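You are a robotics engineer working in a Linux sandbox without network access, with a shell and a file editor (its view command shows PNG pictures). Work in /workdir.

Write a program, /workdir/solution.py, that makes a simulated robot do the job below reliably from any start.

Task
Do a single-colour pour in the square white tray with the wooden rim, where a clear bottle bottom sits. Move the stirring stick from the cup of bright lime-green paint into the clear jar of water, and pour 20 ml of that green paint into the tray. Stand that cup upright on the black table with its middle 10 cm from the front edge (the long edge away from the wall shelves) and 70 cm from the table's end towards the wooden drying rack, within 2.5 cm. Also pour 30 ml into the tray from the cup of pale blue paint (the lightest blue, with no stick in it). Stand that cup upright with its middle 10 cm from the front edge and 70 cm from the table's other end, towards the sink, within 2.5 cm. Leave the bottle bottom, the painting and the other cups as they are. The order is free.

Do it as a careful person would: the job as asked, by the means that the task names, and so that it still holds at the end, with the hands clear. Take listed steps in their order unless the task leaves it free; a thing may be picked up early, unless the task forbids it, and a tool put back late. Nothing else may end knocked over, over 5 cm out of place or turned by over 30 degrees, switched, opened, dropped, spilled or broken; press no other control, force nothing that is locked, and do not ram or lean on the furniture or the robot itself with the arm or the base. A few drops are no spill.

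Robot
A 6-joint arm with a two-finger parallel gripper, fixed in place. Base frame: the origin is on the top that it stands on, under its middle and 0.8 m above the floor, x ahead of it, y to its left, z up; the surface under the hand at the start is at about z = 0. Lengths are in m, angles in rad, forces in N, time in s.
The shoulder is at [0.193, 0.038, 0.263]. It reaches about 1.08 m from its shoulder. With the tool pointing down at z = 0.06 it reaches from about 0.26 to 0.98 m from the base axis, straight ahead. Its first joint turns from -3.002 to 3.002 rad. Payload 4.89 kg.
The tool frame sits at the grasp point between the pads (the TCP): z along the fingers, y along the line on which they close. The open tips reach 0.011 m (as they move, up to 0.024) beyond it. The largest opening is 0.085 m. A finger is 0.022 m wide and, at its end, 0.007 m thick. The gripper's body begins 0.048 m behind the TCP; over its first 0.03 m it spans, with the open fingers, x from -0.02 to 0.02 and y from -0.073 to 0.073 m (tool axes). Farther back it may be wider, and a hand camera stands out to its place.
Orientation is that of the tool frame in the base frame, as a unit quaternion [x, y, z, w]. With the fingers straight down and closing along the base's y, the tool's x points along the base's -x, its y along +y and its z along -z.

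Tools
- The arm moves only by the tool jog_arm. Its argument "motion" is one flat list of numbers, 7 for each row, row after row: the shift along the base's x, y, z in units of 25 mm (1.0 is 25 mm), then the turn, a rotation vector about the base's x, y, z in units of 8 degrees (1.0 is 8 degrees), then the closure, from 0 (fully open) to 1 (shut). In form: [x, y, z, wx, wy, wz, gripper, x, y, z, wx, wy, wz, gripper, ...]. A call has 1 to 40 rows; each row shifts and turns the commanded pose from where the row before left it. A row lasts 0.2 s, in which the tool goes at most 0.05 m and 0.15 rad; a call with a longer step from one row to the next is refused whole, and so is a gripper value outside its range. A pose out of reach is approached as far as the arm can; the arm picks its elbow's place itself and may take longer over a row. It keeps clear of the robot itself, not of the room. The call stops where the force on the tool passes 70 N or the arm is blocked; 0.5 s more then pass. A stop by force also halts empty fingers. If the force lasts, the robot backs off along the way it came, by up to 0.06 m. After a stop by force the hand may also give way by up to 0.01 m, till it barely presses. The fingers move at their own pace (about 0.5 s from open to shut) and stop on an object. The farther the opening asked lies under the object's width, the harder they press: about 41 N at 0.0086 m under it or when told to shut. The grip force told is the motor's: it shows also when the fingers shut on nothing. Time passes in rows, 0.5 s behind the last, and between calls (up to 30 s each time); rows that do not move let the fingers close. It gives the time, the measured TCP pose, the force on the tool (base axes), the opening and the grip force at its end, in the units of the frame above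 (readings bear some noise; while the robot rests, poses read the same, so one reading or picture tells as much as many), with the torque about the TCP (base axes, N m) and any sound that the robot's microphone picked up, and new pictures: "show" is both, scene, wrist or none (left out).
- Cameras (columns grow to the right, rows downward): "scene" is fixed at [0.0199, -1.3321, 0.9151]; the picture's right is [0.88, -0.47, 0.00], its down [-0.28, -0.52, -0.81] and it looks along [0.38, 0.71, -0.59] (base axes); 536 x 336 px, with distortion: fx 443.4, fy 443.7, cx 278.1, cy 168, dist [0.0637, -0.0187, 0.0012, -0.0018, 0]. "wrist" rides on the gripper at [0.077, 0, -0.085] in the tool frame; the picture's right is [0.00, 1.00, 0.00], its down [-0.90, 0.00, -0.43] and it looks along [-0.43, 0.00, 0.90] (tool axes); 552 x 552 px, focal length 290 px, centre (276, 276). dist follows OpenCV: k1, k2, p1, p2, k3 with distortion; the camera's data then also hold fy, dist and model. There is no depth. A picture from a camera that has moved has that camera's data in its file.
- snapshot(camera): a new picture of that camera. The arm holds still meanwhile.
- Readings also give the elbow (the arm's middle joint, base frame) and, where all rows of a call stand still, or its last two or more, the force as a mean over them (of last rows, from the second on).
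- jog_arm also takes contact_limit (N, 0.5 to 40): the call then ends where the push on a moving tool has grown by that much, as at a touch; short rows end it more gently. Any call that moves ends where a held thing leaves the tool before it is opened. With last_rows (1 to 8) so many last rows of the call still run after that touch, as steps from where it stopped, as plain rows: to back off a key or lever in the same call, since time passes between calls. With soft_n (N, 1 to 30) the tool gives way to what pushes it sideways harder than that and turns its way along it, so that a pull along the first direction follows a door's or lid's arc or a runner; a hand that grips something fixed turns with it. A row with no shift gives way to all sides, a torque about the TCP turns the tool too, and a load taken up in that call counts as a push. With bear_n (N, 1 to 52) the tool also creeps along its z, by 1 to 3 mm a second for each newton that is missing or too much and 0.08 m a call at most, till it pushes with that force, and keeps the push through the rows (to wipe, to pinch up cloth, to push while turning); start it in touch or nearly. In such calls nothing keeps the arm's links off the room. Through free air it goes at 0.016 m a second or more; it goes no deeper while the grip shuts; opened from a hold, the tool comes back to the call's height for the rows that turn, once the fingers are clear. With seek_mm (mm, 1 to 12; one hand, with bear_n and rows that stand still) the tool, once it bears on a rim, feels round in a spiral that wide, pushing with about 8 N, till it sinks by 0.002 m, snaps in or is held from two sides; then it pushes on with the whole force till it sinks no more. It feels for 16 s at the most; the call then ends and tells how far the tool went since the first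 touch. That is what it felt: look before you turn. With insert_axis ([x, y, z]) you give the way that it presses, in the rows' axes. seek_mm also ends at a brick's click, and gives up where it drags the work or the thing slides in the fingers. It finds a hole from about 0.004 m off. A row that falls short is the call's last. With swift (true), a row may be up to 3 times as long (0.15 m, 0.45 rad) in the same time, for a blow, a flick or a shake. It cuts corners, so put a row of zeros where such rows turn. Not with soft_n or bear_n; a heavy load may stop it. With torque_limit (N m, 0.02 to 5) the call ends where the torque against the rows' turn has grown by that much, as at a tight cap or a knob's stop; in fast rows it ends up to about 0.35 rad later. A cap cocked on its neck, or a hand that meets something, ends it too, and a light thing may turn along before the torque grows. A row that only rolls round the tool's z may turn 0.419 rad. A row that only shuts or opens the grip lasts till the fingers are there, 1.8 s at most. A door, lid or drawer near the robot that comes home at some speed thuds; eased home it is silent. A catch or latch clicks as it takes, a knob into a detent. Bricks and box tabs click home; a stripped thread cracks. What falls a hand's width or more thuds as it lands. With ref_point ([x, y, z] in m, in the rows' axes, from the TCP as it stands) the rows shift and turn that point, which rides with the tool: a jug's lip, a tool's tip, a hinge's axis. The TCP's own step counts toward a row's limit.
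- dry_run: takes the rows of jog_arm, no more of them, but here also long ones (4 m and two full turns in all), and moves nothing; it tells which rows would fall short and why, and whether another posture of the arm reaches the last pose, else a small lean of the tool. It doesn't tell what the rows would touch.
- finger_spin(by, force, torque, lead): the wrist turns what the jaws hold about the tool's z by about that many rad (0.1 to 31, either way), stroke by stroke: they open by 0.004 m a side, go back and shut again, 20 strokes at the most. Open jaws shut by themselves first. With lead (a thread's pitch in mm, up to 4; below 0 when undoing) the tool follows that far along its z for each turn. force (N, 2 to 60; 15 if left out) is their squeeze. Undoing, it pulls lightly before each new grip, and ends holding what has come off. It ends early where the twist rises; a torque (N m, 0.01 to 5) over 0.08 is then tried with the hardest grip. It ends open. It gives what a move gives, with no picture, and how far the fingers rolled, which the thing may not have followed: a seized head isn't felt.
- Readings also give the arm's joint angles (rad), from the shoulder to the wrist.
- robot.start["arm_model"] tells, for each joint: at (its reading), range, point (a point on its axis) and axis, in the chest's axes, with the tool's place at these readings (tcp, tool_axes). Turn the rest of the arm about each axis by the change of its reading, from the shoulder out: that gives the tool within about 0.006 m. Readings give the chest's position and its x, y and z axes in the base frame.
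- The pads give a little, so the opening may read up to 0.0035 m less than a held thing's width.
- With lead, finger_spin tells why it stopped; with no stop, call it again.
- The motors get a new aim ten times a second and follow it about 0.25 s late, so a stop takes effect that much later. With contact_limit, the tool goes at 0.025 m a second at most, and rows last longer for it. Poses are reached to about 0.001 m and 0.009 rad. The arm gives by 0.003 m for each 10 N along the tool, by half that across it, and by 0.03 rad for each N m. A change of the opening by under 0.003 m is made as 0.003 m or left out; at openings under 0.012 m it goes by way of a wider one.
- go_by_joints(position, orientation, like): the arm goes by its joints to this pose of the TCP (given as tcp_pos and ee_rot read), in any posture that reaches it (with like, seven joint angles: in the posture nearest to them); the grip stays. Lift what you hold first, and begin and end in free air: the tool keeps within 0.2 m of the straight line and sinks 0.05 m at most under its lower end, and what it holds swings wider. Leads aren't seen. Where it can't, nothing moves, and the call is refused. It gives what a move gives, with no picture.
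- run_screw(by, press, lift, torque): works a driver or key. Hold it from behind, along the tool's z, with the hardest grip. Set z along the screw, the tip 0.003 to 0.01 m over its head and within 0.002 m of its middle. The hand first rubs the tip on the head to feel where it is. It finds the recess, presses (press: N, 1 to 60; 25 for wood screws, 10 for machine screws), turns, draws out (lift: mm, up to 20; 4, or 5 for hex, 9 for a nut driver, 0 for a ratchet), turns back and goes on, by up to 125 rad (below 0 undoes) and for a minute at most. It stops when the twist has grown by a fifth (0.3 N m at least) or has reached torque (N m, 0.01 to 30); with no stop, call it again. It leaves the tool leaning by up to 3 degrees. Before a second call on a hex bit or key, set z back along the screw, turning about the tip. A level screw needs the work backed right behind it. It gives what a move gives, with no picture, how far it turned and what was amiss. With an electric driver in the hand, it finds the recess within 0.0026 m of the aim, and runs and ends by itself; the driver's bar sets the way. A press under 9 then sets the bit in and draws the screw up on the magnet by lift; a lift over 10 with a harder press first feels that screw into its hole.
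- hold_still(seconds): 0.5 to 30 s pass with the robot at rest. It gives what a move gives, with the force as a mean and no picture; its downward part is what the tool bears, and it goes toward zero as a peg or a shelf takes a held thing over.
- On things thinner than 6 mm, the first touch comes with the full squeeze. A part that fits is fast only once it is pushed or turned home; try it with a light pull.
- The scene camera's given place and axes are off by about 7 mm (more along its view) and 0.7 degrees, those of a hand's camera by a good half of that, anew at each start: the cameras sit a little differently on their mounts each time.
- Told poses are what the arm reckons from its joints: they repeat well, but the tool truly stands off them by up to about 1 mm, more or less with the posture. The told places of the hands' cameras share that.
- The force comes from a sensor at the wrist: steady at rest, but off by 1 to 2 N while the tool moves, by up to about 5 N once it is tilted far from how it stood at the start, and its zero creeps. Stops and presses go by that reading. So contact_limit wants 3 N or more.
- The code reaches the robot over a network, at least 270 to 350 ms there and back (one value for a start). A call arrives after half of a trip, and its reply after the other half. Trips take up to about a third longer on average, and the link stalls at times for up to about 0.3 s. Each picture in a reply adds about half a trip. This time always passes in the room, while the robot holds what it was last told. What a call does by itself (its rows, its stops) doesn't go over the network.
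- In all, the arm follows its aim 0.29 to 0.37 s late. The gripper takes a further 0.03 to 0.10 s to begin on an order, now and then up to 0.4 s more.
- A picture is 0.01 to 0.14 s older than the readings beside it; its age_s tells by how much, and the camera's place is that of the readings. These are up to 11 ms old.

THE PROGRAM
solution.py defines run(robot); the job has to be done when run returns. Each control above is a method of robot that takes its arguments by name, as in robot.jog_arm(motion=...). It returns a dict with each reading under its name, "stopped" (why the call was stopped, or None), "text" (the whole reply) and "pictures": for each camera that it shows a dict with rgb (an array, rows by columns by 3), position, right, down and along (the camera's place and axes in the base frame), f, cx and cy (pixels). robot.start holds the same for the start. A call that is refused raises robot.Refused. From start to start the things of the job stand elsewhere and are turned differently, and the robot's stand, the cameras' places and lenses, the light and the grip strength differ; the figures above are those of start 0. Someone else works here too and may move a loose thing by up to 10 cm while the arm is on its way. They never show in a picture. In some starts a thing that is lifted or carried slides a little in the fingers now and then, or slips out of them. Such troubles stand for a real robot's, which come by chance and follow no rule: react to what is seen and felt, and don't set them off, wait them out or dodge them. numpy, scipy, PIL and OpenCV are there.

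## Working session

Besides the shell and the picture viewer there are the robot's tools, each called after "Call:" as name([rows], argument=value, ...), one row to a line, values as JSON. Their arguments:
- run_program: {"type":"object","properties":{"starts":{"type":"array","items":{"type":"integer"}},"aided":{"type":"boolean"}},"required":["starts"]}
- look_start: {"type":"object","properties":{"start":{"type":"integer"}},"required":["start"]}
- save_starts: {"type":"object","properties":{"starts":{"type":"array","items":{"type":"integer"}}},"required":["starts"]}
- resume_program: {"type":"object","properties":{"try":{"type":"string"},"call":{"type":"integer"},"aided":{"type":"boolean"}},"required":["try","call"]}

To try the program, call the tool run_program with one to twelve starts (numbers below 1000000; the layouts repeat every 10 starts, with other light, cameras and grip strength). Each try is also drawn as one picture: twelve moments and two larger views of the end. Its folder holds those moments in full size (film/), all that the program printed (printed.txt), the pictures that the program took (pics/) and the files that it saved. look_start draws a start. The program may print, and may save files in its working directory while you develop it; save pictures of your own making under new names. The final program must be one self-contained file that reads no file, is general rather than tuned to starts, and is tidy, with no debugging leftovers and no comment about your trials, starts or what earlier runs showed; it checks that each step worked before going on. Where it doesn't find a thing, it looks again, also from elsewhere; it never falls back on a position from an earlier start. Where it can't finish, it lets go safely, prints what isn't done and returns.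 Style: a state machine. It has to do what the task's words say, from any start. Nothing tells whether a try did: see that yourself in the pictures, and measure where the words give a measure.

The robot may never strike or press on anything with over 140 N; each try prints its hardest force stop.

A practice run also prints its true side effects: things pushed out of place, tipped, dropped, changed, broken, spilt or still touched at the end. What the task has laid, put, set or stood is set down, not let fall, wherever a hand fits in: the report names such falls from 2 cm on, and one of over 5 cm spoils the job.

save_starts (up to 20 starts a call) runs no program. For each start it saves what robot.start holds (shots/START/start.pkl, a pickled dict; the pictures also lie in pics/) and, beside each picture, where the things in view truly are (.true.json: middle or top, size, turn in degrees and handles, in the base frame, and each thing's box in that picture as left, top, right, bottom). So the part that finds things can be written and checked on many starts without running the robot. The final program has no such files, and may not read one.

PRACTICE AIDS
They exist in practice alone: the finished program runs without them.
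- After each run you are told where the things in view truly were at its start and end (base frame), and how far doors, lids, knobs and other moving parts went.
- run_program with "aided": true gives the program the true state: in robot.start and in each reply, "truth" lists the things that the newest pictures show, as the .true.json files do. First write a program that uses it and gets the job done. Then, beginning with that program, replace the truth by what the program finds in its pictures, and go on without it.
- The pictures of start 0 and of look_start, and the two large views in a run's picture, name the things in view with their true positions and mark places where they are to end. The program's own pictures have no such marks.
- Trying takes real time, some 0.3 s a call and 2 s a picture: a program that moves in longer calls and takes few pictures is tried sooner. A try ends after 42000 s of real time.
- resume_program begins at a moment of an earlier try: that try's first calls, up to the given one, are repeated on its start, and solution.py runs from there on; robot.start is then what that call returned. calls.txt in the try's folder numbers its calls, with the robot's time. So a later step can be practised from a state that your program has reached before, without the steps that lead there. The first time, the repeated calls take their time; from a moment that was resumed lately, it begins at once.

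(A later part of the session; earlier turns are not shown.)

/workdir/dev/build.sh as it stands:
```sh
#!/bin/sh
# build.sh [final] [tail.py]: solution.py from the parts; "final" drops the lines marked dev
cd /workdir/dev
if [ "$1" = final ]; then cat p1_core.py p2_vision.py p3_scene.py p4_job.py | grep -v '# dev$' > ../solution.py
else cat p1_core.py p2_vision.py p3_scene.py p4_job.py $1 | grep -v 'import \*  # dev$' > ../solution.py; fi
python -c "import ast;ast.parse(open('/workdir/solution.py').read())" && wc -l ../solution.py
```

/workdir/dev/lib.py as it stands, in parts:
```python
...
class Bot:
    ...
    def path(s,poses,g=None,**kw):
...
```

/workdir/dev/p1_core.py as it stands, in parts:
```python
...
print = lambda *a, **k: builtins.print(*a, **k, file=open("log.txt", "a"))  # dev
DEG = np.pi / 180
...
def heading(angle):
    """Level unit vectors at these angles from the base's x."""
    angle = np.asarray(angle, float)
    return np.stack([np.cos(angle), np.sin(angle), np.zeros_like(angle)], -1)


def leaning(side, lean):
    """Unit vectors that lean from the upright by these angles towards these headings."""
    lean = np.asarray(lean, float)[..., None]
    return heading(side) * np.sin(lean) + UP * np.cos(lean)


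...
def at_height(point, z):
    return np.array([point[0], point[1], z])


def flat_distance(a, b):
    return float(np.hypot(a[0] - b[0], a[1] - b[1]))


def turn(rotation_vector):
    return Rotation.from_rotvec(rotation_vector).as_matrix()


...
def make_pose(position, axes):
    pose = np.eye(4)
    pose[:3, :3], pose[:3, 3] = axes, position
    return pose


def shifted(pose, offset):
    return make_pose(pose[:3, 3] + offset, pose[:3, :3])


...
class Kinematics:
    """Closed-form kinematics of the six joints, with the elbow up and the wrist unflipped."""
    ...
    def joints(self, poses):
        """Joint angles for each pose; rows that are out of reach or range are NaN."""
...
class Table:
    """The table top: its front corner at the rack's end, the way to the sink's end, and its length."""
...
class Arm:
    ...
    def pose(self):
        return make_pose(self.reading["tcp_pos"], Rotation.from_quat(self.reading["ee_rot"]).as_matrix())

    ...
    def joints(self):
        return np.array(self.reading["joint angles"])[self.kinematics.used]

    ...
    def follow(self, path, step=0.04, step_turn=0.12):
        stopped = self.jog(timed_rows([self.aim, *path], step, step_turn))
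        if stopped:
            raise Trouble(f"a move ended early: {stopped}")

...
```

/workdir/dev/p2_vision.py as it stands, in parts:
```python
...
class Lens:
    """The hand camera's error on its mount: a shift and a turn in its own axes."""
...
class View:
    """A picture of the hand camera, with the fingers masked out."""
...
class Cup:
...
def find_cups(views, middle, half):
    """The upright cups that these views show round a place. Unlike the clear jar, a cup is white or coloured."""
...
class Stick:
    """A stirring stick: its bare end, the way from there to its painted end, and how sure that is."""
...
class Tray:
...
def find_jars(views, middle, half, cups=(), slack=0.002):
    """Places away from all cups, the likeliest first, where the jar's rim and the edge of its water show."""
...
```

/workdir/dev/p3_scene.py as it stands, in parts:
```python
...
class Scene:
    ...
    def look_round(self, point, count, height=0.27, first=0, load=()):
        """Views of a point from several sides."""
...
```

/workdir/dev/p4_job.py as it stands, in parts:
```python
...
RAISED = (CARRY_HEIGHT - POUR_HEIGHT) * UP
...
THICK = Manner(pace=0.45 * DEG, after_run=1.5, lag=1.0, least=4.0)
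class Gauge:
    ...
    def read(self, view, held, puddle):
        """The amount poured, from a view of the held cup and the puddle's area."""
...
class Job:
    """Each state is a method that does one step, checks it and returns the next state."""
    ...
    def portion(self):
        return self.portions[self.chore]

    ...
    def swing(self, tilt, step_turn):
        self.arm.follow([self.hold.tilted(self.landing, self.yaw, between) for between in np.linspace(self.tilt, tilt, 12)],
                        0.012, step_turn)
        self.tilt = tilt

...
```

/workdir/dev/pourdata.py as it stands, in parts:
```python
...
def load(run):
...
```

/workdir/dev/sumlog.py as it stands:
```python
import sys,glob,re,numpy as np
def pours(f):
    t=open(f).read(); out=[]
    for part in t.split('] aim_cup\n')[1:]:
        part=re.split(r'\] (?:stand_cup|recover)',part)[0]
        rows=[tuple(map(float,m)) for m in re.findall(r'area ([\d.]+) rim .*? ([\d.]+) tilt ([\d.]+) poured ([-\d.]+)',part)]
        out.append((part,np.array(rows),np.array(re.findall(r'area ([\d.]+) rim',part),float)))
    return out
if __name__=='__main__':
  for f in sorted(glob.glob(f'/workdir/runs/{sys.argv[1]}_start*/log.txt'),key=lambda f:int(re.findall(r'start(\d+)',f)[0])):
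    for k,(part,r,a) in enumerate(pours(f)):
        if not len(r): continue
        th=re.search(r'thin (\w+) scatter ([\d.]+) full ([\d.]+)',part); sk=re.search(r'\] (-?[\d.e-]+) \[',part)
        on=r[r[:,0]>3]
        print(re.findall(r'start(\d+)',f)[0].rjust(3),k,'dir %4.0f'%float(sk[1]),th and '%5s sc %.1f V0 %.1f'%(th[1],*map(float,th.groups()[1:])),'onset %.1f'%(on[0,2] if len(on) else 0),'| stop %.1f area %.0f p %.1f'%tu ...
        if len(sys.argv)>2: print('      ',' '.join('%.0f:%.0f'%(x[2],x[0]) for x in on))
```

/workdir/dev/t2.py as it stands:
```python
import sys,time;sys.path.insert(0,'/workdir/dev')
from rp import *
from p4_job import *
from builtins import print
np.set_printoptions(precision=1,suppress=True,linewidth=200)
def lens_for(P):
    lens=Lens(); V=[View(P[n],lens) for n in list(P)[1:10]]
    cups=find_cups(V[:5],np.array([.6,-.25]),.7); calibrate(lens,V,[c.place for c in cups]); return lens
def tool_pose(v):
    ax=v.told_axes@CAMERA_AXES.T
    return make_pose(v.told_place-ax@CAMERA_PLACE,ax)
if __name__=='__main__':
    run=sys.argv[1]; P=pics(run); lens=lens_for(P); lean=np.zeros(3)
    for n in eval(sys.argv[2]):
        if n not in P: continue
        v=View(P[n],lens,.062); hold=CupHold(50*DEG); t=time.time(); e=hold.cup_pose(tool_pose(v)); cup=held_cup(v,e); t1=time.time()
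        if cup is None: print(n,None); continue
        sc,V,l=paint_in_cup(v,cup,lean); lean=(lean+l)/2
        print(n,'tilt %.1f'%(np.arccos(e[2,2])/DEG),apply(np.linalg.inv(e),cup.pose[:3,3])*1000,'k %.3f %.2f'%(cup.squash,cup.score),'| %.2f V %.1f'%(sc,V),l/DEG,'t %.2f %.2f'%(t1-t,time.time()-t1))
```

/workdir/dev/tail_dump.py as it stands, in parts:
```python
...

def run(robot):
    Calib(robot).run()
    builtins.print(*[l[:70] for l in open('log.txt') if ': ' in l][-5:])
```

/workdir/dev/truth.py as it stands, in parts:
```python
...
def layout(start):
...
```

```bash
cd /workdir
python - <<'E'
a=open('dev/tail_dump.py').read(); b=open('dev/tail_fault.py').read()
a=a[:a.index('def run(robot)')]; b=b[:b.index('def run(robot)')]
open('dev/tail_both.py','w').write(a+b+'''def run(robot):
    import os
    s = int(os.getcwd().split("start")[-1])
    (Calib if s in (1, 7, 15, 2, 4) else Fault)(robot).run()
    builtins.print(*[l[:90] for l in open('log.txt') if ': ' in l or 'Poured' in l or 'Not done' in l][-12:])
''')
E
grep -n "^MODE\|^WHICH" dev/tail_both.py; dev/build.sh tail_both.py; OMP_NUM_THREADS=1 python - <<'E'
import sys;sys.path.insert(0,'/workdir/dev')
from pourdata import *
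from truth import layout
np.set_printoptions(precision=3)
for run in ('023_start9','020_start5','020_start6','021_start14','020_start13'):
    fs=sorted(glob.glob(f'/workdir/runs/{run}/pics/*_wrist.png'))[1:10]; t=open(f'/workdir/runs/{run}/log.txt').read()
    lens=Lens(); lens.error=np.array(re.search(r'lens \[(.*?)\]',t,re.S)[1].split(),float)/1000
    V=[View(pic(f),lens) for f in fs]; L=layout(int(run.split('start')[1]))
    t0=time.time(); J=find_jars(V[:5],L['c']-.15*L['v'],.95,slack=.004); t0=time.time()-t0
    cups=find_cups(V[:5],np.array([.6,-.25,0]),.75)
    print(run,'%.1fs'%t0,[(round(a,2),round(flat_distance(p,L['jar']),3)) for a,p in J[:3]],[(round(a,2),round(flat_distance(p,L['jar']),3)) for a,p in find_jars(V[5:7],L['jar'],.14)[:2]],[(round(c.hue),round(c.saturation,2)) for c in cups])
E
```

```text
3:MODE = "REST"
4:WHICH = "pale blue"
1925 ../solution.py
023_start9 10.6s [(0.47, 0.003), (0.41, 1.045), (0.33, 1.265)] [(0.58, 0.002), (0.31, 0.098)] [(26, 0.08), (198, 0.38), (24, 0.07), (202, 0.72), (102, 0.98), (25, 0.07), (36, 0.13), (167, 0.78), (183, 0.76), (190, 0.97), (247, 0.71)]
020_start5 10.4s [(0.59, 0.003), (0.3, 0.506), (0.29, 0.617)] [(0.6, 0.0), (0.24, 0.08)] [(37, 0.05), (198, 0.4), (241, 0.51), (201, 0.66), (193, 0.82), (167, 0.74), (182, 0.8), (44, 0.09), (103, 0.96), (38, 0.05)]
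020_start6 10.8s [(0.61, 0.004), (0.31, 1.023), (0.29, 0.466)] [(0.56, 0.002), (0.26, 0.075)] [(143, 0.02), (239, 0.51), (104, 0.94), (200, 0.67), (198, 0.42), (183, 0.8), (192, 0.97), (170, 0.75), (75, 0.05)]
021_start14 11.2s [(0.56, 0.002), (0.32, 0.42), (0.3, 0.47)] [(0.6, 0.0), (0.26, 0.12)] [(26, 0.05), (242, 0.54), (191, 0.94), (104, 0.91), (201, 0.64), (168, 0.72), (182, 0.78), (26, 0.05), (198, 0.37), (35, 0.09), (25, 0.05), (26, 0.05)]
020_start13 10.5s [(0.52, 0.003), (0.3, 0.529), (0.3, 0.951)] [(0.61, 0.0), (0.28, 0.102)] [(34, 0.05), (242, 0.52), (103, 0.93), (191, 0.95), (198, 0.39), (200, 0.65), (182, 0.78), (168, 0.72), (42, 0.08)]
```

Call:
run_program(starts=[9,10,19,13,6,1,7,15,2,4], aided=true)

```text
start 9: the program ran to its end; ended at 551 s after 317 calls; force stops 0; side effects: none; picture: runs/024_start9/film.png
truly, at the start (base frame, m): green stirring stick middle [0.937, -0.342, 0.053], turned 165.0 degrees; rinse water jar middle [1.001, -0.171, 0.05], turned 104.0 degrees; green paint cup middle [0.948, -0.345, 0.04], turned -180.0 degrees; lipped pouring panel middle [0.65, -0.03, 0.011], turned -180.0 degrees; painting table middle [0.65, -0.35, -0.4], turned -180.0 degrees; pale blue paint cup middle [0.427, -0.334, 0.04], turned -180.0 degrees; spare bottle bottom middle [0.651, -0.03, 0.029], turned -180.0 degrees; painting spatula middle [0.472, -0.231, 0.01], turned 101.0 degrees; blue stirring stick middle [0.367, -0.279, 0.056], turned -125.0 degrees; aqua stirring stick middle [0.312, -0.191, 0.053], turned 163.0 degrees; blue paint cup middle [0.374, -0.262, 0.04], turned -180.0 degrees; aqua paint cup middle [0.323, -0.195, 0.04], turned 180.0 degrees
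truly, at the end (base frame, m): rinse water jar middle [1.001, -0.171, 0.05], turned 104.0 degrees; green paint cup middle [0.906, 0.054, 0.04], turned -156.0 degrees; lipped pouring panel middle [0.65, -0.03, 0.011], turned 180.0 degrees; painting table middle [0.65, -0.35, -0.4], turned -180.0 degrees; pale blue paint cup middle [0.4, 0.054, 0.04], turned 120.0 degrees; aqua stirring stick middle [0.312, -0.191, 0.053], turned 163.0 degrees; painting spatula middle [0.472, -0.231, 0.01], turned 101.0 degrees; aqua paint cup middle [0.323, -0.195, 0.04], turned 180.0 degrees; blue paint cup middle [0.374, -0.262, 0.04], turned -180.0 degrees; blue stirring stick middle [0.367, -0.279, 0.056], turned -125.0 degrees; spare bottle bottom middle [0.652, -0.03, 0.029], turned -180.0 degrees; teal stirring stick middle [0.323, -0.345, 0.053], turned -167.0 degrees; teal paint cup middle [0.334, -0.343, 0.04], turned 180.0 degrees; white stirring stick middle [0.372, -0.414, 0.057], turned 105.0 degrees; white paint cup middle [0.376, -0.433, 0.04], turned 180.0 degrees; sponge middle [0.03, -0.18, 0.016]
truly, parts that move: torch igniter slides from 0 (shut) to 5 (open) mm: -0 at the start, -0 to -0 on the way, -0 at the end; torch gas knob turns from 0 (shut) to 90 (open) degrees: 0 at the start, 0 to 0 on the way, 0 at the end
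pick_stick: the cup has been moved
 pick_cup: the cup has been moved
 pick_cup: the cup has been moved
 aim_cup: the tray is not under the cup
 Poured about 20 of 20 ml of the green paint.
 Poured about 29 of 30 ml of the pale blue paint.

start 10: the program ran to its end; ended at 593 s after 327 calls; force stops 0; side effects: none; picture: runs/024_start10/film.png
truly, at the start (base frame, m): green stirring stick middle [0.569, -0.156, 0.053], turned -60.0 degrees; rinse water jar middle [0.401, -0.364, 0.05], turned 84.0 degrees; green paint cup middle [0.563, -0.146, 0.04], turned -45.0 degrees; lipped pouring panel middle [0.552, -0.58, 0.011], turned -45.0 degrees; painting table middle [0.778, -0.353, -0.4], turned -45.0 degrees; pale blue paint cup middle [0.924, -0.522, 0.04], turned -45.0 degrees; spare bottle bottom middle [0.551, -0.579, 0.029], turned -45.0 degrees
truly, at the end (base frame, m): green stirring stick middle [0.404, -0.365, 0.051], turned -118.0 degrees; rinse water jar middle [0.401, -0.364, 0.05], turned 84.0 degrees; green paint cup middle [0.318, -0.461, 0.04], turned -88.0 degrees; lipped pouring panel middle [0.552, -0.58, 0.011], turned -45.0 degrees; painting table middle [0.778, -0.353, -0.4], turned -45.0 degrees; pale blue paint cup middle [0.673, -0.821, 0.04], turned -1.0 degrees; painting spatula middle [0.82, -0.563, 0.01], turned -124.0 degrees; spare bottle bottom middle [0.551, -0.579, 0.029], turned -45.0 degrees; aqua stirring stick middle [0.905, -0.704, 0.053], turned -62.0 degrees; aqua paint cup middle [0.9, -0.694, 0.04], turned -45.0 degrees; blue paint cup middle [0.911, -0.61, 0.04], turned -45.0 degrees; blue stirring stick middle [0.928, -0.603, 0.056], turned 10.0 degrees; teal paint cup middle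 [0.996, -0.581, 0.04], turned -45.0 degrees; teal stirring stick middle [1.006, -0.588, 0.053], turned -32.0 degrees; white stirring stick middle [1.02, -0.505, 0.057], turned -120.0 degrees; wet painting middle [0.747, -0.313, 0.015], turned -43.0 degrees
pick_stick: the cup has been moved
 put_stick: the jar is not under the stick
 pick_cup: the cup has been moved
 pick_cup: the cup has been moved
 aim_cup: the tray is not under the cup
 Poured about 19 of 20 ml of the green paint.
 Poured about 29 of 30 ml of the pale blue paint.

start 19: the program ran to its end; ended at 522 s after 328 calls; force stops 0; side effects: none; picture: runs/024_start19/film.png
truly, at the start (base frame, m): green stirring stick middle [0.937, -0.342, 0.053], turned 165.0 degrees; rinse water jar middle [1.001, -0.171, 0.05], turned 104.0 degrees; green paint cup middle [0.948, -0.345, 0.04], turned -180.0 degrees; lipped pouring panel middle [0.65, -0.03, 0.011], turned -180.0 degrees; painting table middle [0.65, -0.35, -0.4], turned -180.0 degrees; pale blue paint cup middle [0.427, -0.334, 0.04], turned -180.0 degrees; spare bottle bottom middle [0.651, -0.03, 0.029], turned -180.0 degrees
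truly, at the end (base frame, m): green stirring stick middle [1.0, -0.168, 0.05], turned 149.0 degrees; rinse water jar middle [1.001, -0.171, 0.05], turned 104.0 degrees; green paint cup middle [0.898, 0.05, 0.04], turned -155.0 degrees; lipped pouring panel middle [0.65, -0.03, 0.011], turned -180.0 degrees; painting table middle [0.65, -0.35, -0.4], turned -180.0 degrees; pale blue paint cup middle [0.403, 0.049, 0.04], turned 71.0 degrees; spare bottle bottom middle [0.652, -0.03, 0.029], turned -180.0 degrees; painting spatula middle [0.472, -0.231, 0.01], turned 101.0 degrees; aqua stirring stick middle [0.312, -0.191, 0.053], turned 163.0 degrees; aqua paint cup middle [0.323, -0.195, 0.04], turned 180.0 degrees
truly, parts that move: torch gas knob turns from 0 (shut) to 90 (open) degrees: 0 at the start, 0 to 0 on the way, 0 at the end; torch igniter slides from 0 (shut) to 5 (open) mm: -0 at the start, -0 to -0 on the way, -0 at the end
aim_cup: the tray is not under the cup
 Poured about 21 of 20 ml of the green paint.
 Poured about 30 of 30 ml of the pale blue paint.

start 13: the program ran to its end; ended at 597 s after 325 calls; force stops 0; side effects: none; picture: runs/024_start13/film.png
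truly, at the start (base frame, m): green stirring stick middle [0.569, -0.086, 0.053], turned -60.0 degrees; rinse water jar middle [0.448, -0.213, 0.05], turned -17.0 degrees; green paint cup middle [0.563, -0.076, 0.04], turned -45.0 degrees; lipped pouring panel middle [0.552, -0.509, 0.011], turned -45.0 degrees; painting table middle [0.778, -0.283, -0.4], turned -45.0 degrees; pale blue paint cup middle [0.924, -0.452, 0.04], turned -45.0 degrees; spare bottle bottom middle [0.55, -0.508, 0.029], turned -45.0 degrees
truly, at the end (base frame, m): rinse water jar middle [0.448, -0.213, 0.05], turned -17.0 degrees; lipped pouring panel middle [0.552, -0.509, 0.011], turned -45.0 degrees; painting table middle [0.778, -0.283, -0.4], turned -45.0 degrees; pale blue paint cup middle [0.671, -0.742, 0.04], turned -83.0 degrees; spare bottle bottom middle [0.55, -0.508, 0.029], turned -45.0 degrees; painting spatula middle [0.82, -0.493, 0.01], turned -124.0 degrees; aqua stirring stick middle [0.905, -0.634, 0.053], turned -62.0 degrees; aqua paint cup middle [0.9, -0.624, 0.04], turned -45.0 degrees; blue paint cup middle [0.911, -0.54, 0.04], turned -45.0 degrees; blue stirring stick middle [0.928, -0.533, 0.056], turned 10.0 degrees
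pick_stick: the cup has been moved
 pick_cup: the cup has been moved
 pick_cup: the cup has been moved
 aim_cup: the tray is not under the cup
 Poured about 20 of 20 ml of the green paint.
 Poured about 31 of 30 ml of the pale blue paint.

start 6: the program ran to its end; ended at 595 s after 329 calls; force stops 0; side effects: none; picture: runs/024_start6/film.png
truly, at the start (base frame, m): green stirring stick middle [0.569, -0.086, 0.053], turned -60.0 degrees; rinse water jar middle [0.4, -0.159, 0.05], turned -66.0 degrees; green paint cup middle [0.563, -0.076, 0.04], turned -45.0 degrees; lipped pouring panel middle [0.552, -0.509, 0.011], turned -45.0 degrees; painting table middle [0.778, -0.283, -0.4], turned -45.0 degrees; pale blue paint cup middle [0.924, -0.451, 0.04], turned -45.0 degrees; turquoise stirring stick middle [0.381, 0.017, 0.053], turned 58.0 degrees; turquoise paint cup middle [0.375, 0.007, 0.04], turned -45.0 degrees; painted bottle bottom middle [0.662, 0.003, 0.023], turned -28.0 degrees; wet painting middle [0.747, -0.242, 0.015], turned -43.0 degrees
truly, at the end (base frame, m): rinse water jar middle [0.4, -0.159, 0.05], turned -66.0 degrees; green paint cup middle [0.316, -0.391, 0.04], turned -105.0 degrees; lipped pouring panel middle [0.552, -0.509, 0.011], turned -45.0 degrees; painting table middle [0.778, -0.283, -0.4], turned -45.0 degrees; pale blue paint cup middle [0.668, -0.742, 0.04], turned -82.0 degrees; spare bottle bottom middle [0.551, -0.508, 0.029], turned -45.0 degrees; painting spatula middle [0.82, -0.493, 0.01], turned -124.0 degrees; aqua stirring stick middle [0.905, -0.634, 0.053], turned -62.0 degrees; aqua paint cup middle [0.9, -0.623, 0.04], turned -45.0 degrees; blue paint cup middle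 [0.911, -0.54, 0.04], turned -45.0 degrees; blue stirring stick middle [0.928, -0.533, 0.056], turned 10.0 degrees
pick_stick: the cup has been moved
 pick_cup: the cup has been moved
 pick_cup: the cup has been moved
 aim_cup: the tray is not under the cup
 Poured about 20 of 20 ml of the green paint.
 Poured about 30 of 30 ml of the pale blue paint.

start 1: the program ran to its end; ended at 482 s after 244 calls; force stops 0; side effects: spilled 21 ml or g; something was spilt; picture: runs/024_start1/film.png
truly, at the start (base frame, m): green stirring stick middle [0.569, -0.086, 0.053], turned -60.0 degrees; rinse water jar middle [0.453, -0.34, 0.05], turned 50.0 degrees; green paint cup middle [0.563, -0.076, 0.04], turned -45.0 degrees; lipped pouring panel middle [0.552, -0.509, 0.011], turned -45.0 degrees; painting table middle [0.778, -0.283, -0.4], turned -45.0 degrees; pale blue paint cup middle [0.924, -0.451, 0.04], turned -45.0 degrees; painted bottle bottom middle [0.662, 0.003, 0.023], turned -28.0 degrees; wet painting middle [0.747, -0.242, 0.015], turned -43.0 degrees; turquoise stirring stick middle [0.381, 0.017, 0.053], turned 58.0 degrees; turquoise paint cup middle [0.375, 0.007, 0.04], turned -45.0 degrees; navy stirring stick middle [0.326, 0.128, 0.053], turned 105.0 degrees; navy paint cup middle [0.329, 0.117, 0.04], turned -45.0 degrees
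truly, at the end (base frame, m): green stirring stick middle [0.454, -0.342, 0.05], turned -90.0 degrees; rinse water jar middle [0.453, -0.34, 0.05], turned 50.0 degrees; green paint cup middle [0.315, -0.39, 0.04], turned 38.0 degrees; lipped pouring panel middle [0.552, -0.509, 0.011], turned -45.0 degrees; painting table middle [0.778, -0.283, -0.4], turned -45.0 degrees; pale blue paint cup middle [0.671, -0.748, 0.04], turned -77.0 degrees; aqua paint cup middle [0.9, -0.623, 0.04], turned -45.0 degrees; spare bottle bottom middle [0.551, -0.508, 0.029], turned -45.0 degrees
Poured about 20 of 20 ml of the green paint.
 Poured about 29 of 30 ml of the pale blue paint.

start 7: the program ran to its end; ended at 496 s after 259 calls; force stops 0; side effects: spilled 21 ml or g; something was spilt; picture: runs/024_start7/film.png
truly, at the start (base frame, m): green stirring stick middle [0.569, -0.086, 0.053], turned -60.0 degrees; rinse water jar middle [0.403, -0.171, 0.05], turned -50.0 degrees; green paint cup middle [0.563, -0.076, 0.04], turned -45.0 degrees; lipped pouring panel middle [0.552, -0.509, 0.011], turned -45.0 degrees; painting table middle [0.778, -0.283, -0.4], turned -45.0 degrees; pale blue paint cup middle [0.924, -0.451, 0.04], turned -45.0 degrees; turquoise stirring stick middle [0.381, 0.017, 0.053], turned 58.0 degrees; turquoise paint cup middle [0.375, 0.007, 0.04], turned -45.0 degrees; navy stirring stick middle [0.326, 0.128, 0.053], turned 105.0 degrees
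truly, at the end (base frame, m): rinse water jar middle [0.403, -0.171, 0.05], turned -50.0 degrees; green paint cup middle [0.317, -0.392, 0.04], turned -106.0 degrees; lipped pouring panel middle [0.552, -0.509, 0.011], turned -45.0 degrees; painting table middle [0.778, -0.283, -0.4], turned -45.0 degrees; pale blue paint cup middle [0.672, -0.743, 0.04], turned -82.0 degrees; painting spatula middle [0.82, -0.493, 0.01], turned -124.0 degrees; aqua paint cup middle [0.9, -0.623, 0.04], turned -45.0 degrees; spare bottle bottom middle [0.551, -0.508, 0.029], turned -45.0 degrees; teal stirring stick middle [1.006, -0.517, 0.053], turned -32.0 degrees; teal paint cup middle [0.996, -0.51, 0.04], turned -45.0 degrees
pick_stick: a move ended early: stopped in row 7: the held thing left the tool; the comman Poured about 20 of 20 ml of the green paint.
 Poured about 29 of 30 ml of the pale blue paint.

start 15: the program ran to its end; ended at 458 s after 264 calls; force stops 0; side effects: spilled 19 ml or g; something was spilt; picture: runs/024_start15/film.png
truly, at the start (base frame, m): green stirring stick middle [0.569, -0.086, 0.053], turned -60.0 degrees; rinse water jar middle [0.463, -0.184, 0.05], turned 110.0 degrees; green paint cup middle [0.563, -0.076, 0.04], turned -45.0 degrees; lipped pouring panel middle [0.552, -0.509, 0.011], turned -45.0 degrees; painting table middle [0.778, -0.283, -0.4], turned -45.0 degrees; pale blue paint cup middle [0.924, -0.451, 0.04], turned -45.0 degrees; painted bottle bottom middle [0.662, 0.003, 0.023], turned -28.0 degrees; wet painting middle [0.747, -0.242, 0.015], turned -43.0 degrees; turquoise stirring stick middle [0.381, 0.017, 0.053], turned 58.0 degrees; turquoise paint cup middle [0.375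, 0.007, 0.04], turned -45.0 degrees
truly, at the end (base frame, m): green stirring stick middle [0.461, -0.187, 0.05], turned -51.0 degrees; rinse water jar middle [0.463, -0.184, 0.05], turned 110.0 degrees; green paint cup middle [0.316, -0.391, 0.04], turned -105.0 degrees; lipped pouring panel middle [0.552, -0.509, 0.011], turned -45.0 degrees; painting table middle [0.778, -0.283, -0.4], turned -45.0 degrees; pale blue paint cup middle [0.67, -0.743, 0.04], turned -82.0 degrees; painting spatula middle [0.82, -0.493, 0.01], turned -124.0 degrees; aqua paint cup middle [0.9, -0.623, 0.04], turned -45.0 degrees; spare bottle bottom middle [0.551, -0.508, 0.029], turned -45.0 degrees
Poured about 21 of 20 ml of the green paint.
 Poured about 31 of 30 ml of the pale blue paint.

start 2: the program ran to its end; ended at 514 s after 271 calls; force stops 0; side effects: spilled 15 ml or g; something was spilt; picture: runs/024_start2/film.png
truly, at the start (base frame, m): green stirring stick middle [0.569, -0.086, 0.053], turned -60.0 degrees; rinse water jar middle [0.47, -0.32, 0.05], turned -154.0 degrees; green paint cup middle [0.563, -0.076, 0.04], turned -45.0 degrees; lipped pouring panel middle [0.552, -0.509, 0.011], turned -45.0 degrees; painting table middle [0.778, -0.283, -0.4], turned -45.0 degrees; pale blue paint cup middle [0.924, -0.451, 0.04], turned -45.0 degrees; turquoise stirring stick middle [0.381, 0.017, 0.053], turned 58.0 degrees
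truly, at the end (base frame, m): green stirring stick middle [0.473, -0.322, 0.05], turned -82.0 degrees; rinse water jar middle [0.47, -0.32, 0.05], turned -154.0 degrees; green paint cup middle [0.316, -0.393, 0.04], turned -105.0 degrees; lipped pouring panel middle [0.552, -0.509, 0.011], turned -45.0 degrees; painting table middle [0.778, -0.283, -0.4], turned -45.0 degrees; pale blue paint cup middle [0.674, -0.749, 0.04], turned -82.0 degrees; painting spatula middle [0.82, -0.493, 0.01], turned -124.0 degrees; aqua stirring stick middle [0.905, -0.634, 0.053], turned -62.0 degrees; aqua paint cup middle [0.9, -0.623, 0.04], turned -45.0 degrees; spare bottle bottom middle [0.551, -0.508, 0.029], turned -45.0 degrees; blue paint cup middle [0.911, -0.54, 0.04], turned -45.0 degrees; blue stirring stick middle [0.928, -0.533, 0.056], turned 10.0 degrees; teal stirring stick middle [1.006, -0.517, 0.053], turned -32.0 degrees; teal paint cup middle [0.996, -0.51, 0.04], turned -45.0 degrees
pick_stick: a move ended early: stopped in row 6: the held thing left the tool; the comman Poured about 20 of 20 ml of the green paint.
 Poured about 30 of 30 ml of the pale blue paint.

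start 4: the program ran to its end; ended at 501 s after 255 calls; force stops 0; side effects: spilled 15 ml or g; something was spilt; picture: runs/024_start4/film.png
truly, at the start (base frame, m): green stirring stick middle [0.534, -0.121, 0.053], turned -60.0 degrees; rinse water jar middle [0.404, -0.234, 0.05], turned -74.0 degrees; green paint cup middle [0.528, -0.111, 0.04], turned -45.0 degrees; lipped pouring panel middle [0.516, -0.544, 0.011], turned -45.0 degrees; painting table middle [0.742, -0.318, -0.4], turned -45.0 degrees; pale blue paint cup middle [0.889, -0.487, 0.04], turned -45.0 degrees; spare bottle bottom middle [0.515, -0.543, 0.029], turned -45.0 degrees; wet painting middle [0.712, -0.278, 0.015], turned -43.0 degrees; turquoise stirring stick middle [0.346, -0.019, 0.053], turned 58.0 degrees; turquoise paint cup middle [0.339, -0.028, 0.04], turned -45.0 degrees; painted bottle bottom middle [0.627, -0.032, 0.023], turned -28.0 degrees
truly, at the end (base frame, m): rinse water jar middle [0.404, -0.234, 0.05], turned -75.0 degrees; green paint cup middle [0.281, -0.428, 0.04], turned -105.0 degrees; lipped pouring panel middle [0.516, -0.544, 0.011], turned -45.0 degrees; painting table middle [0.742, -0.318, -0.4], turned -45.0 degrees; pale blue paint cup middle [0.637, -0.78, 0.04], turned 16.0 degrees; painting spatula middle [0.784, -0.528, 0.01], turned -124.0 degrees; aqua stirring stick middle [0.869, -0.669, 0.053], turned -62.0 degrees; aqua paint cup middle [0.864, -0.659, 0.04], turned -45.0 degrees; spare bottle bottom middle [0.515, -0.543, 0.029], turned -45.0 degrees; blue paint cup middle [0.876, -0.575, 0.04], turned -45.0 degrees; blue stirring stick middle [0.892, -0.568, 0.056], turned 10.0 degrees; teal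 stirring stick middle [0.97, -0.553, 0.053], turned -32.0 degrees; teal paint cup middle [0.961, -0.546, 0.04], turned -45.0 degrees
Poured about 20 of 20 ml of the green paint.
 Poured about 30 of 30 ml of the pale blue paint.
```

```bash
cd /workdir; python dev/sumlog.py 024; cat > dev/t_plan.py <<'E'
# offline: exact robot + true perception, other stands and jar places
import sys;sys.path.insert(0,'/workdir/dev')
import pickle,io,builtins,numpy as np
import p1_core,p2_vision,p3_scene,p4_job
from p4_job import *
for m in (p1_core,p2_vision,p3_scene,p4_job): m.print=lambda *a,**k: LOG.append(' '.join(map(str,a)))
from builtins import print
from truth import layout
from multiprocessing import Pool
LOG=[]
L1=layout(1); T={k:np.array([(L1[k]-L1['c'])@L1['u'],(L1[k]-L1['c'])@L1['v']]) for k in 'green pale blue aqua teal white turq navy tray'.split()}
STICKAZ=dict(green=-15,turq=103,navy=150,aqua=-17,blue=55,teal=13,white=-75)
class Robot:
    Refused=RuntimeError
    def __init__(s):
        s.start=pickle.load(open('/workdir/shots/1/start.pkl','rb')); s.r=dict(s.start); s.K=Kinematics(s.start)
        s.pose=make_pose(s.start['tcp_pos'],Rotation.from_quat(s.start['ee_rot']).as_matrix()); s.obj=0
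    def jog_arm(s,motion,contact_limit=None):
        for row in np.reshape(motion,(-1,7)):
            s.pose=make_pose(s.pose[:3,3]+row[:3]*.025,turn(row[3:6]*8*DEG)@s.pose[:3,:3]); q=s.K.joints(s.pose)[0]
            if np.isnan(q).any(): LOG.append('unreachable row'); q=np.array(s.r['joint angles'])[s.K.used]
        ja=np.array(s.r['joint angles']); ja[s.K.used]=q
        gap=np.interp(row[6],[0,.2,.3,.5,.7,1],[.085,.068,.06,.042,.025,0.002])
        s.r=dict(s.r,tcp_pos=s.pose[:3,3],ee_rot=Rotation.from_matrix(s.pose[:3,:3]).as_quat(),finger_gap=gap,grasp_force=15 if .05<gap<.066 else 0,stopped='touch' if contact_limit else None,time=s.r['time']+len(motion)/35+.8)
        s.r['joint angles']=ja; return s.r
def trial(a):
    (su,sv,yaw),jar=a; LOG.clear(); ang=-yaw*DEG; u=heading(ang); v=heading(ang+np.pi/2); c=-su*u-sv*v
    P=lambda p: c+p[0]*u+p[1]*v
    j=Job(Robot()); sc=j.scene
    sc.table=Table(c-.9535*u-.5035*v,u,1.907); sc.tray=Tray(P(T['tray']),ang); sc.jar=P(jar); cups={}
    for k,p in T.items():
        if k=='tray': continue
        st=None
        if k in STICKAZ: up=leaning(ang+STICKAZ[k]*DEG,(30 if k=='green' else 27)*DEG); st=Stick(at_height(P(p),.08)+.0315*heading(ang+STICKAZ[k]*DEG)+up*.025,-up)
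        cups[k]=Cup(P(p),0,0,st,st is None)
    sc.cups=list(cups.values()); sc.snap=lambda:1
    def find_cup(choose):
        cup=cups['green' if choose is lime_green else 'pale']; sc.look_round(cup.place,2); return cup,[]
    sc.find_cup=find_cup; sc.find_jar=lambda load=(): sc.look_round(sc.jar,2,.38 if len(load) else .27,0,load)
    sc.jar_near=lambda *a: sc.jar; sc.inspect=lambda cup: sc.look_round(cup.place,2)
    j.check_cup_unmoved=lambda cup:None; j.check_stick_held=j.check_cup_held=lambda:None; j.see_held_cup=lambda:(0,0)
    p4_job.stick_in_jar=lambda *a:1; p4_job.find_tray=lambda *a:sc.tray; p4_job.rim_share=lambda *a:1; p4_job.fit_rim=lambda v,p:(p,0)
    def measure():
        j.portion.gauge.manner=THICK; return max(0,(j.tilt/DEG-72)*3)
    j.measure=measure
    def check_amount():
        j.portion.measured_out=True; j.swing(0,.08); j.arm.follow([shifted(j.arm.aim,RAISED)]); return j.stand_cup
    j.check_amount=check_amount; j.surveying.done=True
    j.run()
    bad=[l for l in LOG if ': ' in l or 'unreach' in l]
    dirs=[round(float(l.split(']')[1].split('[')[0])) for l in LOG if l.startswith('  pour ')]
    return a,dirs,sorted(set(b[:45] for b in bad))
if __name__=='__main__':
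    for s in range(10):
        L=layout(s); print(s,np.round([(L['jar']-L['c'])@L['u'],(L['jar']-L['c'])@L['v']],3),end=' ')
    print({k:v.round(2) for k,v in T.items()})
    rng=np.random.default_rng(int(sys.argv[2])); jobs=[]
    for stand in eval(sys.argv[1]):
        n=0
        while n<int(sys.argv[3]):
            jar=np.array([rng.uniform(-.40,-.15),rng.uniform(-.33,-.12)])
            if np.linalg.norm(jar-[-.25,-.4])>.11 and np.linalg.norm(jar-T['green'])>.11 and not(abs(jar[0])<.2 and jar[1]>-.19): jobs.append((stand,jar.round(3))); n+=1
    with Pool(2) as p:
        for r in p.imap(trial,jobs): print(*r,flush=True)
E
OMP_NUM_THREADS=1 timeout 560 python dev/t_plan.py "[(-.8,-.3,45),(-.75,-.35,45),(-.75,-.3,45),(.65,-.35,180)]" 0 10
```

```text
  1 0 dir -180 False sc 10.0 V0 41.0 onset 75.4 | stop 78.0 area 51 p 17.4 | after [57. 59. 59. 59.] ['[19.5 20.1 20.1 20.1]']
  1 1 dir -150  True sc 0.0 V0 49.4 onset 66.5 | stop 75.4 area 43 p 28.6 | after [43. 43. 44. 43.] ['[28.8 29.5 28.8 26.6]']
  2 0 dir -180 False sc 22.0 V0 30.7 onset 80.5 | stop 84.0 area 53 p 18.1 | after [57. 57. 57. 57.] ['[19.5 19.5 19.5 19.5]']
  2 1 dir -165 False sc 14.0 V0 41.6 onset 71.2 | stop 82.8 area 84 p 28.4 | after [87. 88. 88. 89.] ['[29.5 30.  30.  30.2]']
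  4 0 dir -180 False sc 17.0 V0 39.1 onset 74.4 | stop 79.1 area 50 p 17.0 | after [56. 57. 58. 58.] ['[19.  19.5 19.6 19.6]']
  4 1 dir -165 False sc 14.0 V0 45.4 onset 71.1 | stop 83.6 area 83 p 28.2 | after [86. 88. 88. 88.] ['[29.3 29.8 30.  30. ]']
  6 0 dir -180 False sc 15.0 V0 38.1 onset 76.5 | stop 79.7 area 50 p 16.9 | after [53. 58. 58. 58.] ['[18.  19.6 19.6 19.6]']
  6 2 dir -150 False sc 14.0 V0 43.2 onset 71.7 | stop 83.6 area 82 p 27.9 | after [85. 87. 88. 88.] ['[28.9 29.5 29.8 29.8]']
  7 0 dir -180 False sc 11.0 V0 37.6 onset 76.4 | stop 79.8 area 53 p 18.0 | after [56. 58. 58. 59.] ['[19.1 19.8 19.8 19.9]']
  7 1 dir -150  True sc 0.0 V0 50.0 onset 64.8 | stop 73.6 area 61 p 30.0 | after [61. 61. 61. 61.] ['[28.7 28.7 27.4 28.7]']
  9 0 dir -180 False sc 18.0 V0 44.6 onset 74.4 | stop 76.8 area 52 p 17.6 | after [55. 58. 58. 58.] ['[18.8 19.8 19.8 19.8]']
  9 2 dir -180 False sc 17.0 V0 42.8 onset 74.1 | stop 83.1 area 82 p 27.8 | after [82. 86. 87. 85.] ['[28.  29.4 29.5 29.4]']
 10 0 dir -180 False sc 25.0 V0 32.2 onset 78.3 | stop 82.2 area 51 p 17.4 | after [56. 57. 57. 57.] ['[19.1 19.3 19.5 19.5]']
 10 2 dir -150  True sc 0.0 V0 49.4 onset 65.5 | stop 75.5 area 52 p 29.4 | after [51. 50. 50. 51.] ['[29.3 29.3 29.5 28.4]']
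 13 0 dir -180 False sc 17.0 V0 44.1 onset 74.2 | stop 77.4 area 53 p 18.0 | after [57. 60. 61. 60.] ['[19.3 20.5 20.7 20.5]']
 13 2 dir -150 False sc 19.0 V0 42.8 onset 74.3 | stop 83.8 area 83 p 28.4 | after [87. 89. 90. 90.] ['[29.4 30.3 30.7 30.5]']
 15 0 dir -180 False sc 12.0 V0 35.1 onset 74.8 | stop 81.0 area 50 p 17.2 | after [55. 59. 62. 64.] ['[18.7 20.2 20.9 21.6]']
 15 1 dir -150  True sc 0.0 V0 50.6 onset 65.8 | stop 76.2 area 51 p 31.0 | after [49. 49. 50. 49.] ['[31.2 31.  31.  30.1]']
 19 0 dir -180 False sc 13.0 V0 33.1 onset 82.2 | stop 86.8 area 52 p 17.8 | after [56. 60. 62. 64.] ['[19.  20.5 21.  21.8]']
 19 2 dir -180 False sc 15.0 V0 43.4 onset 74.0 | stop 86.4 area 83 p 28.2 | after [86. 87. 89. 88.] ['[29.1 29.5 30.1 29.9]']
0 [-0.259 -0.274] 1 [-0.19 -0.27] 2 [-0.192 -0.244] 3 [-0.283 -0.184] 4 [-0.298 -0.18 ] 5 [-0.293 -0.153] 6 [-0.355 -0.18 ] 7 [-0.344 -0.186] 8 [-0.339 -0.226] 9 [-0.351 -0.179] {'green': array([-0.3 , -0.01]), 'pale': array([ 0.22, -0.02]), 'blue': array([ 0.28, -0.09]), 'aqua': array([ 0.33, -0.15]), 'teal': array([ 0.31, -0.01]), 'white': array([0.27, 0.08]), 'turq': array([-0.49, -0.08]), 'navy': array([-0.6 , -0.03]), 'tray': array([ 0.  , -0.32])}
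((-0.8, -0.3, 45), array([-0.241, -0.273])) [-180, -150] []
((-0.8, -0.3, 45), array([-0.39 , -0.327])) [-180, -150] []
((-0.8, -0.3, 45), array([-0.248, -0.177])) [-180, -150] []
((-0.8, -0.3, 45), array([-0.264, -0.134])) [-180, -150] []
((-0.8, -0.3, 45), array([-0.218, -0.293])) [-180, -150] []
((-0.8, -0.3, 45), array([-0.184, -0.216])) [-180, -150] []
((-0.8, -0.3, 45), array([-0.325, -0.241])) [-180, -150] []
((-0.8, -0.3, 45), array([-0.393, -0.304])) [-180, -150] []
((-0.8, -0.3, 45), array([-0.232, -0.194])) [-180, -150] []
((-0.8, -0.3, 45), array([-0.246, -0.249])) [-180, -150] []
((-0.75, -0.35, 45), array([-0.229, -0.193])) [-180, -150] []
((-0.75, -0.35, 45), array([-0.228, -0.248])) [-180, -150] []
((-0.75, -0.35, 45), array([-0.366, -0.178])) [-180, -150] []
((-0.75, -0.35, 45), array([-0.269, -0.265])) [-180, -150] []
((-0.75, -0.35, 45), array([-0.279, -0.143])) [-180, -150] []
((-0.75, -0.35, 45), array([-0.166, -0.255])) [-180, -150] []
((-0.75, -0.35, 45), array([-0.257, -0.262])) [-180, -150] []
((-0.75, -0.35, 45), array([-0.251, -0.259])) [-180, -150] []
((-0.75, -0.35, 45), array([-0.302, -0.143])) [-180, -150] []
((-0.75, -0.35, 45), array([-0.343, -0.199])) [-180, -150] []
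((-0.75, -0.3, 45), array([-0.379, -0.155])) [-180, -165] []
((-0.75, -0.3, 45), array([-0.203, -0.28 ])) [-180, -165] []
((-0.75, -0.3, 45), array([-0.316, -0.298])) [-180, -165] []
((-0.75, -0.3, 45), array([-0.287, -0.163])) [-180, -165] []
((-0.75, -0.3, 45), array([-0.342, -0.319])) [-180, -165] []
((-0.75, -0.3, 45), array([-0.299, -0.288])) [-180, -165] []
((-0.75, -0.3, 45), array([-0.377, -0.208])) [-180, -165] []
((-0.75, -0.3, 45), array([-0.325, -0.189])) [-180, -165] []
((-0.75, -0.3, 45), array([-0.35 , -0.132])) [-180, -165] []
((-0.75, -0.3, 45), array([-0.243, -0.135])) [-180, -165] []
((0.65, -0.35, 180), array([-0.29, -0.13])) [-180, -180] []
((0.65, -0.35, 180), array([-0.275, -0.241])) [-180, -180] []
((0.65, -0.35, 180), array([-0.245, -0.121])) [-180, -180] []
((0.65, -0.35, 180), array([-0.163, -0.233])) [-180, -180] []
((0.65, -0.35, 180), array([-0.211, -0.226])) [-180, -180] []
((0.65, -0.35, 180), array([-0.268, -0.165])) [-180, -180] []
((0.65, -0.35, 180), array([-0.296, -0.176])) [-180, -180] []
((0.65, -0.35, 180), array([-0.222, -0.134])) [-180, -180] []
((0.65, -0.35, 180), array([-0.371, -0.177])) [-180, -180] []
((0.65, -0.35, 180), array([-0.396, -0.149])) [-180, -180] []
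```

```bash
cd /workdir && cat dev/build.sh && dev/build.sh final && wc -l solution.py && python3 -c "import solution" && grep -n "DBG\|log.txt\|# dev\|truth" solution.py
```

```text
#!/bin/sh
# build.sh [final] [tail.py]: solution.py from the parts; "final" drops the lines marked dev
cd /workdir/dev
if [ "$1" = final ]; then cat p1_core.py p2_vision.py p3_scene.py p4_job.py | grep -v '# dev$' > ../solution.py
else cat p1_core.py p2_vision.py p3_scene.py p4_job.py $1 | grep -v 'import \*  # dev$' > ../solution.py; fi
python -c "import ast;ast.parse(open('/workdir/solution.py').read())" && wc -l ../solution.py
1787 ../solution.py
1787 solution.py
```

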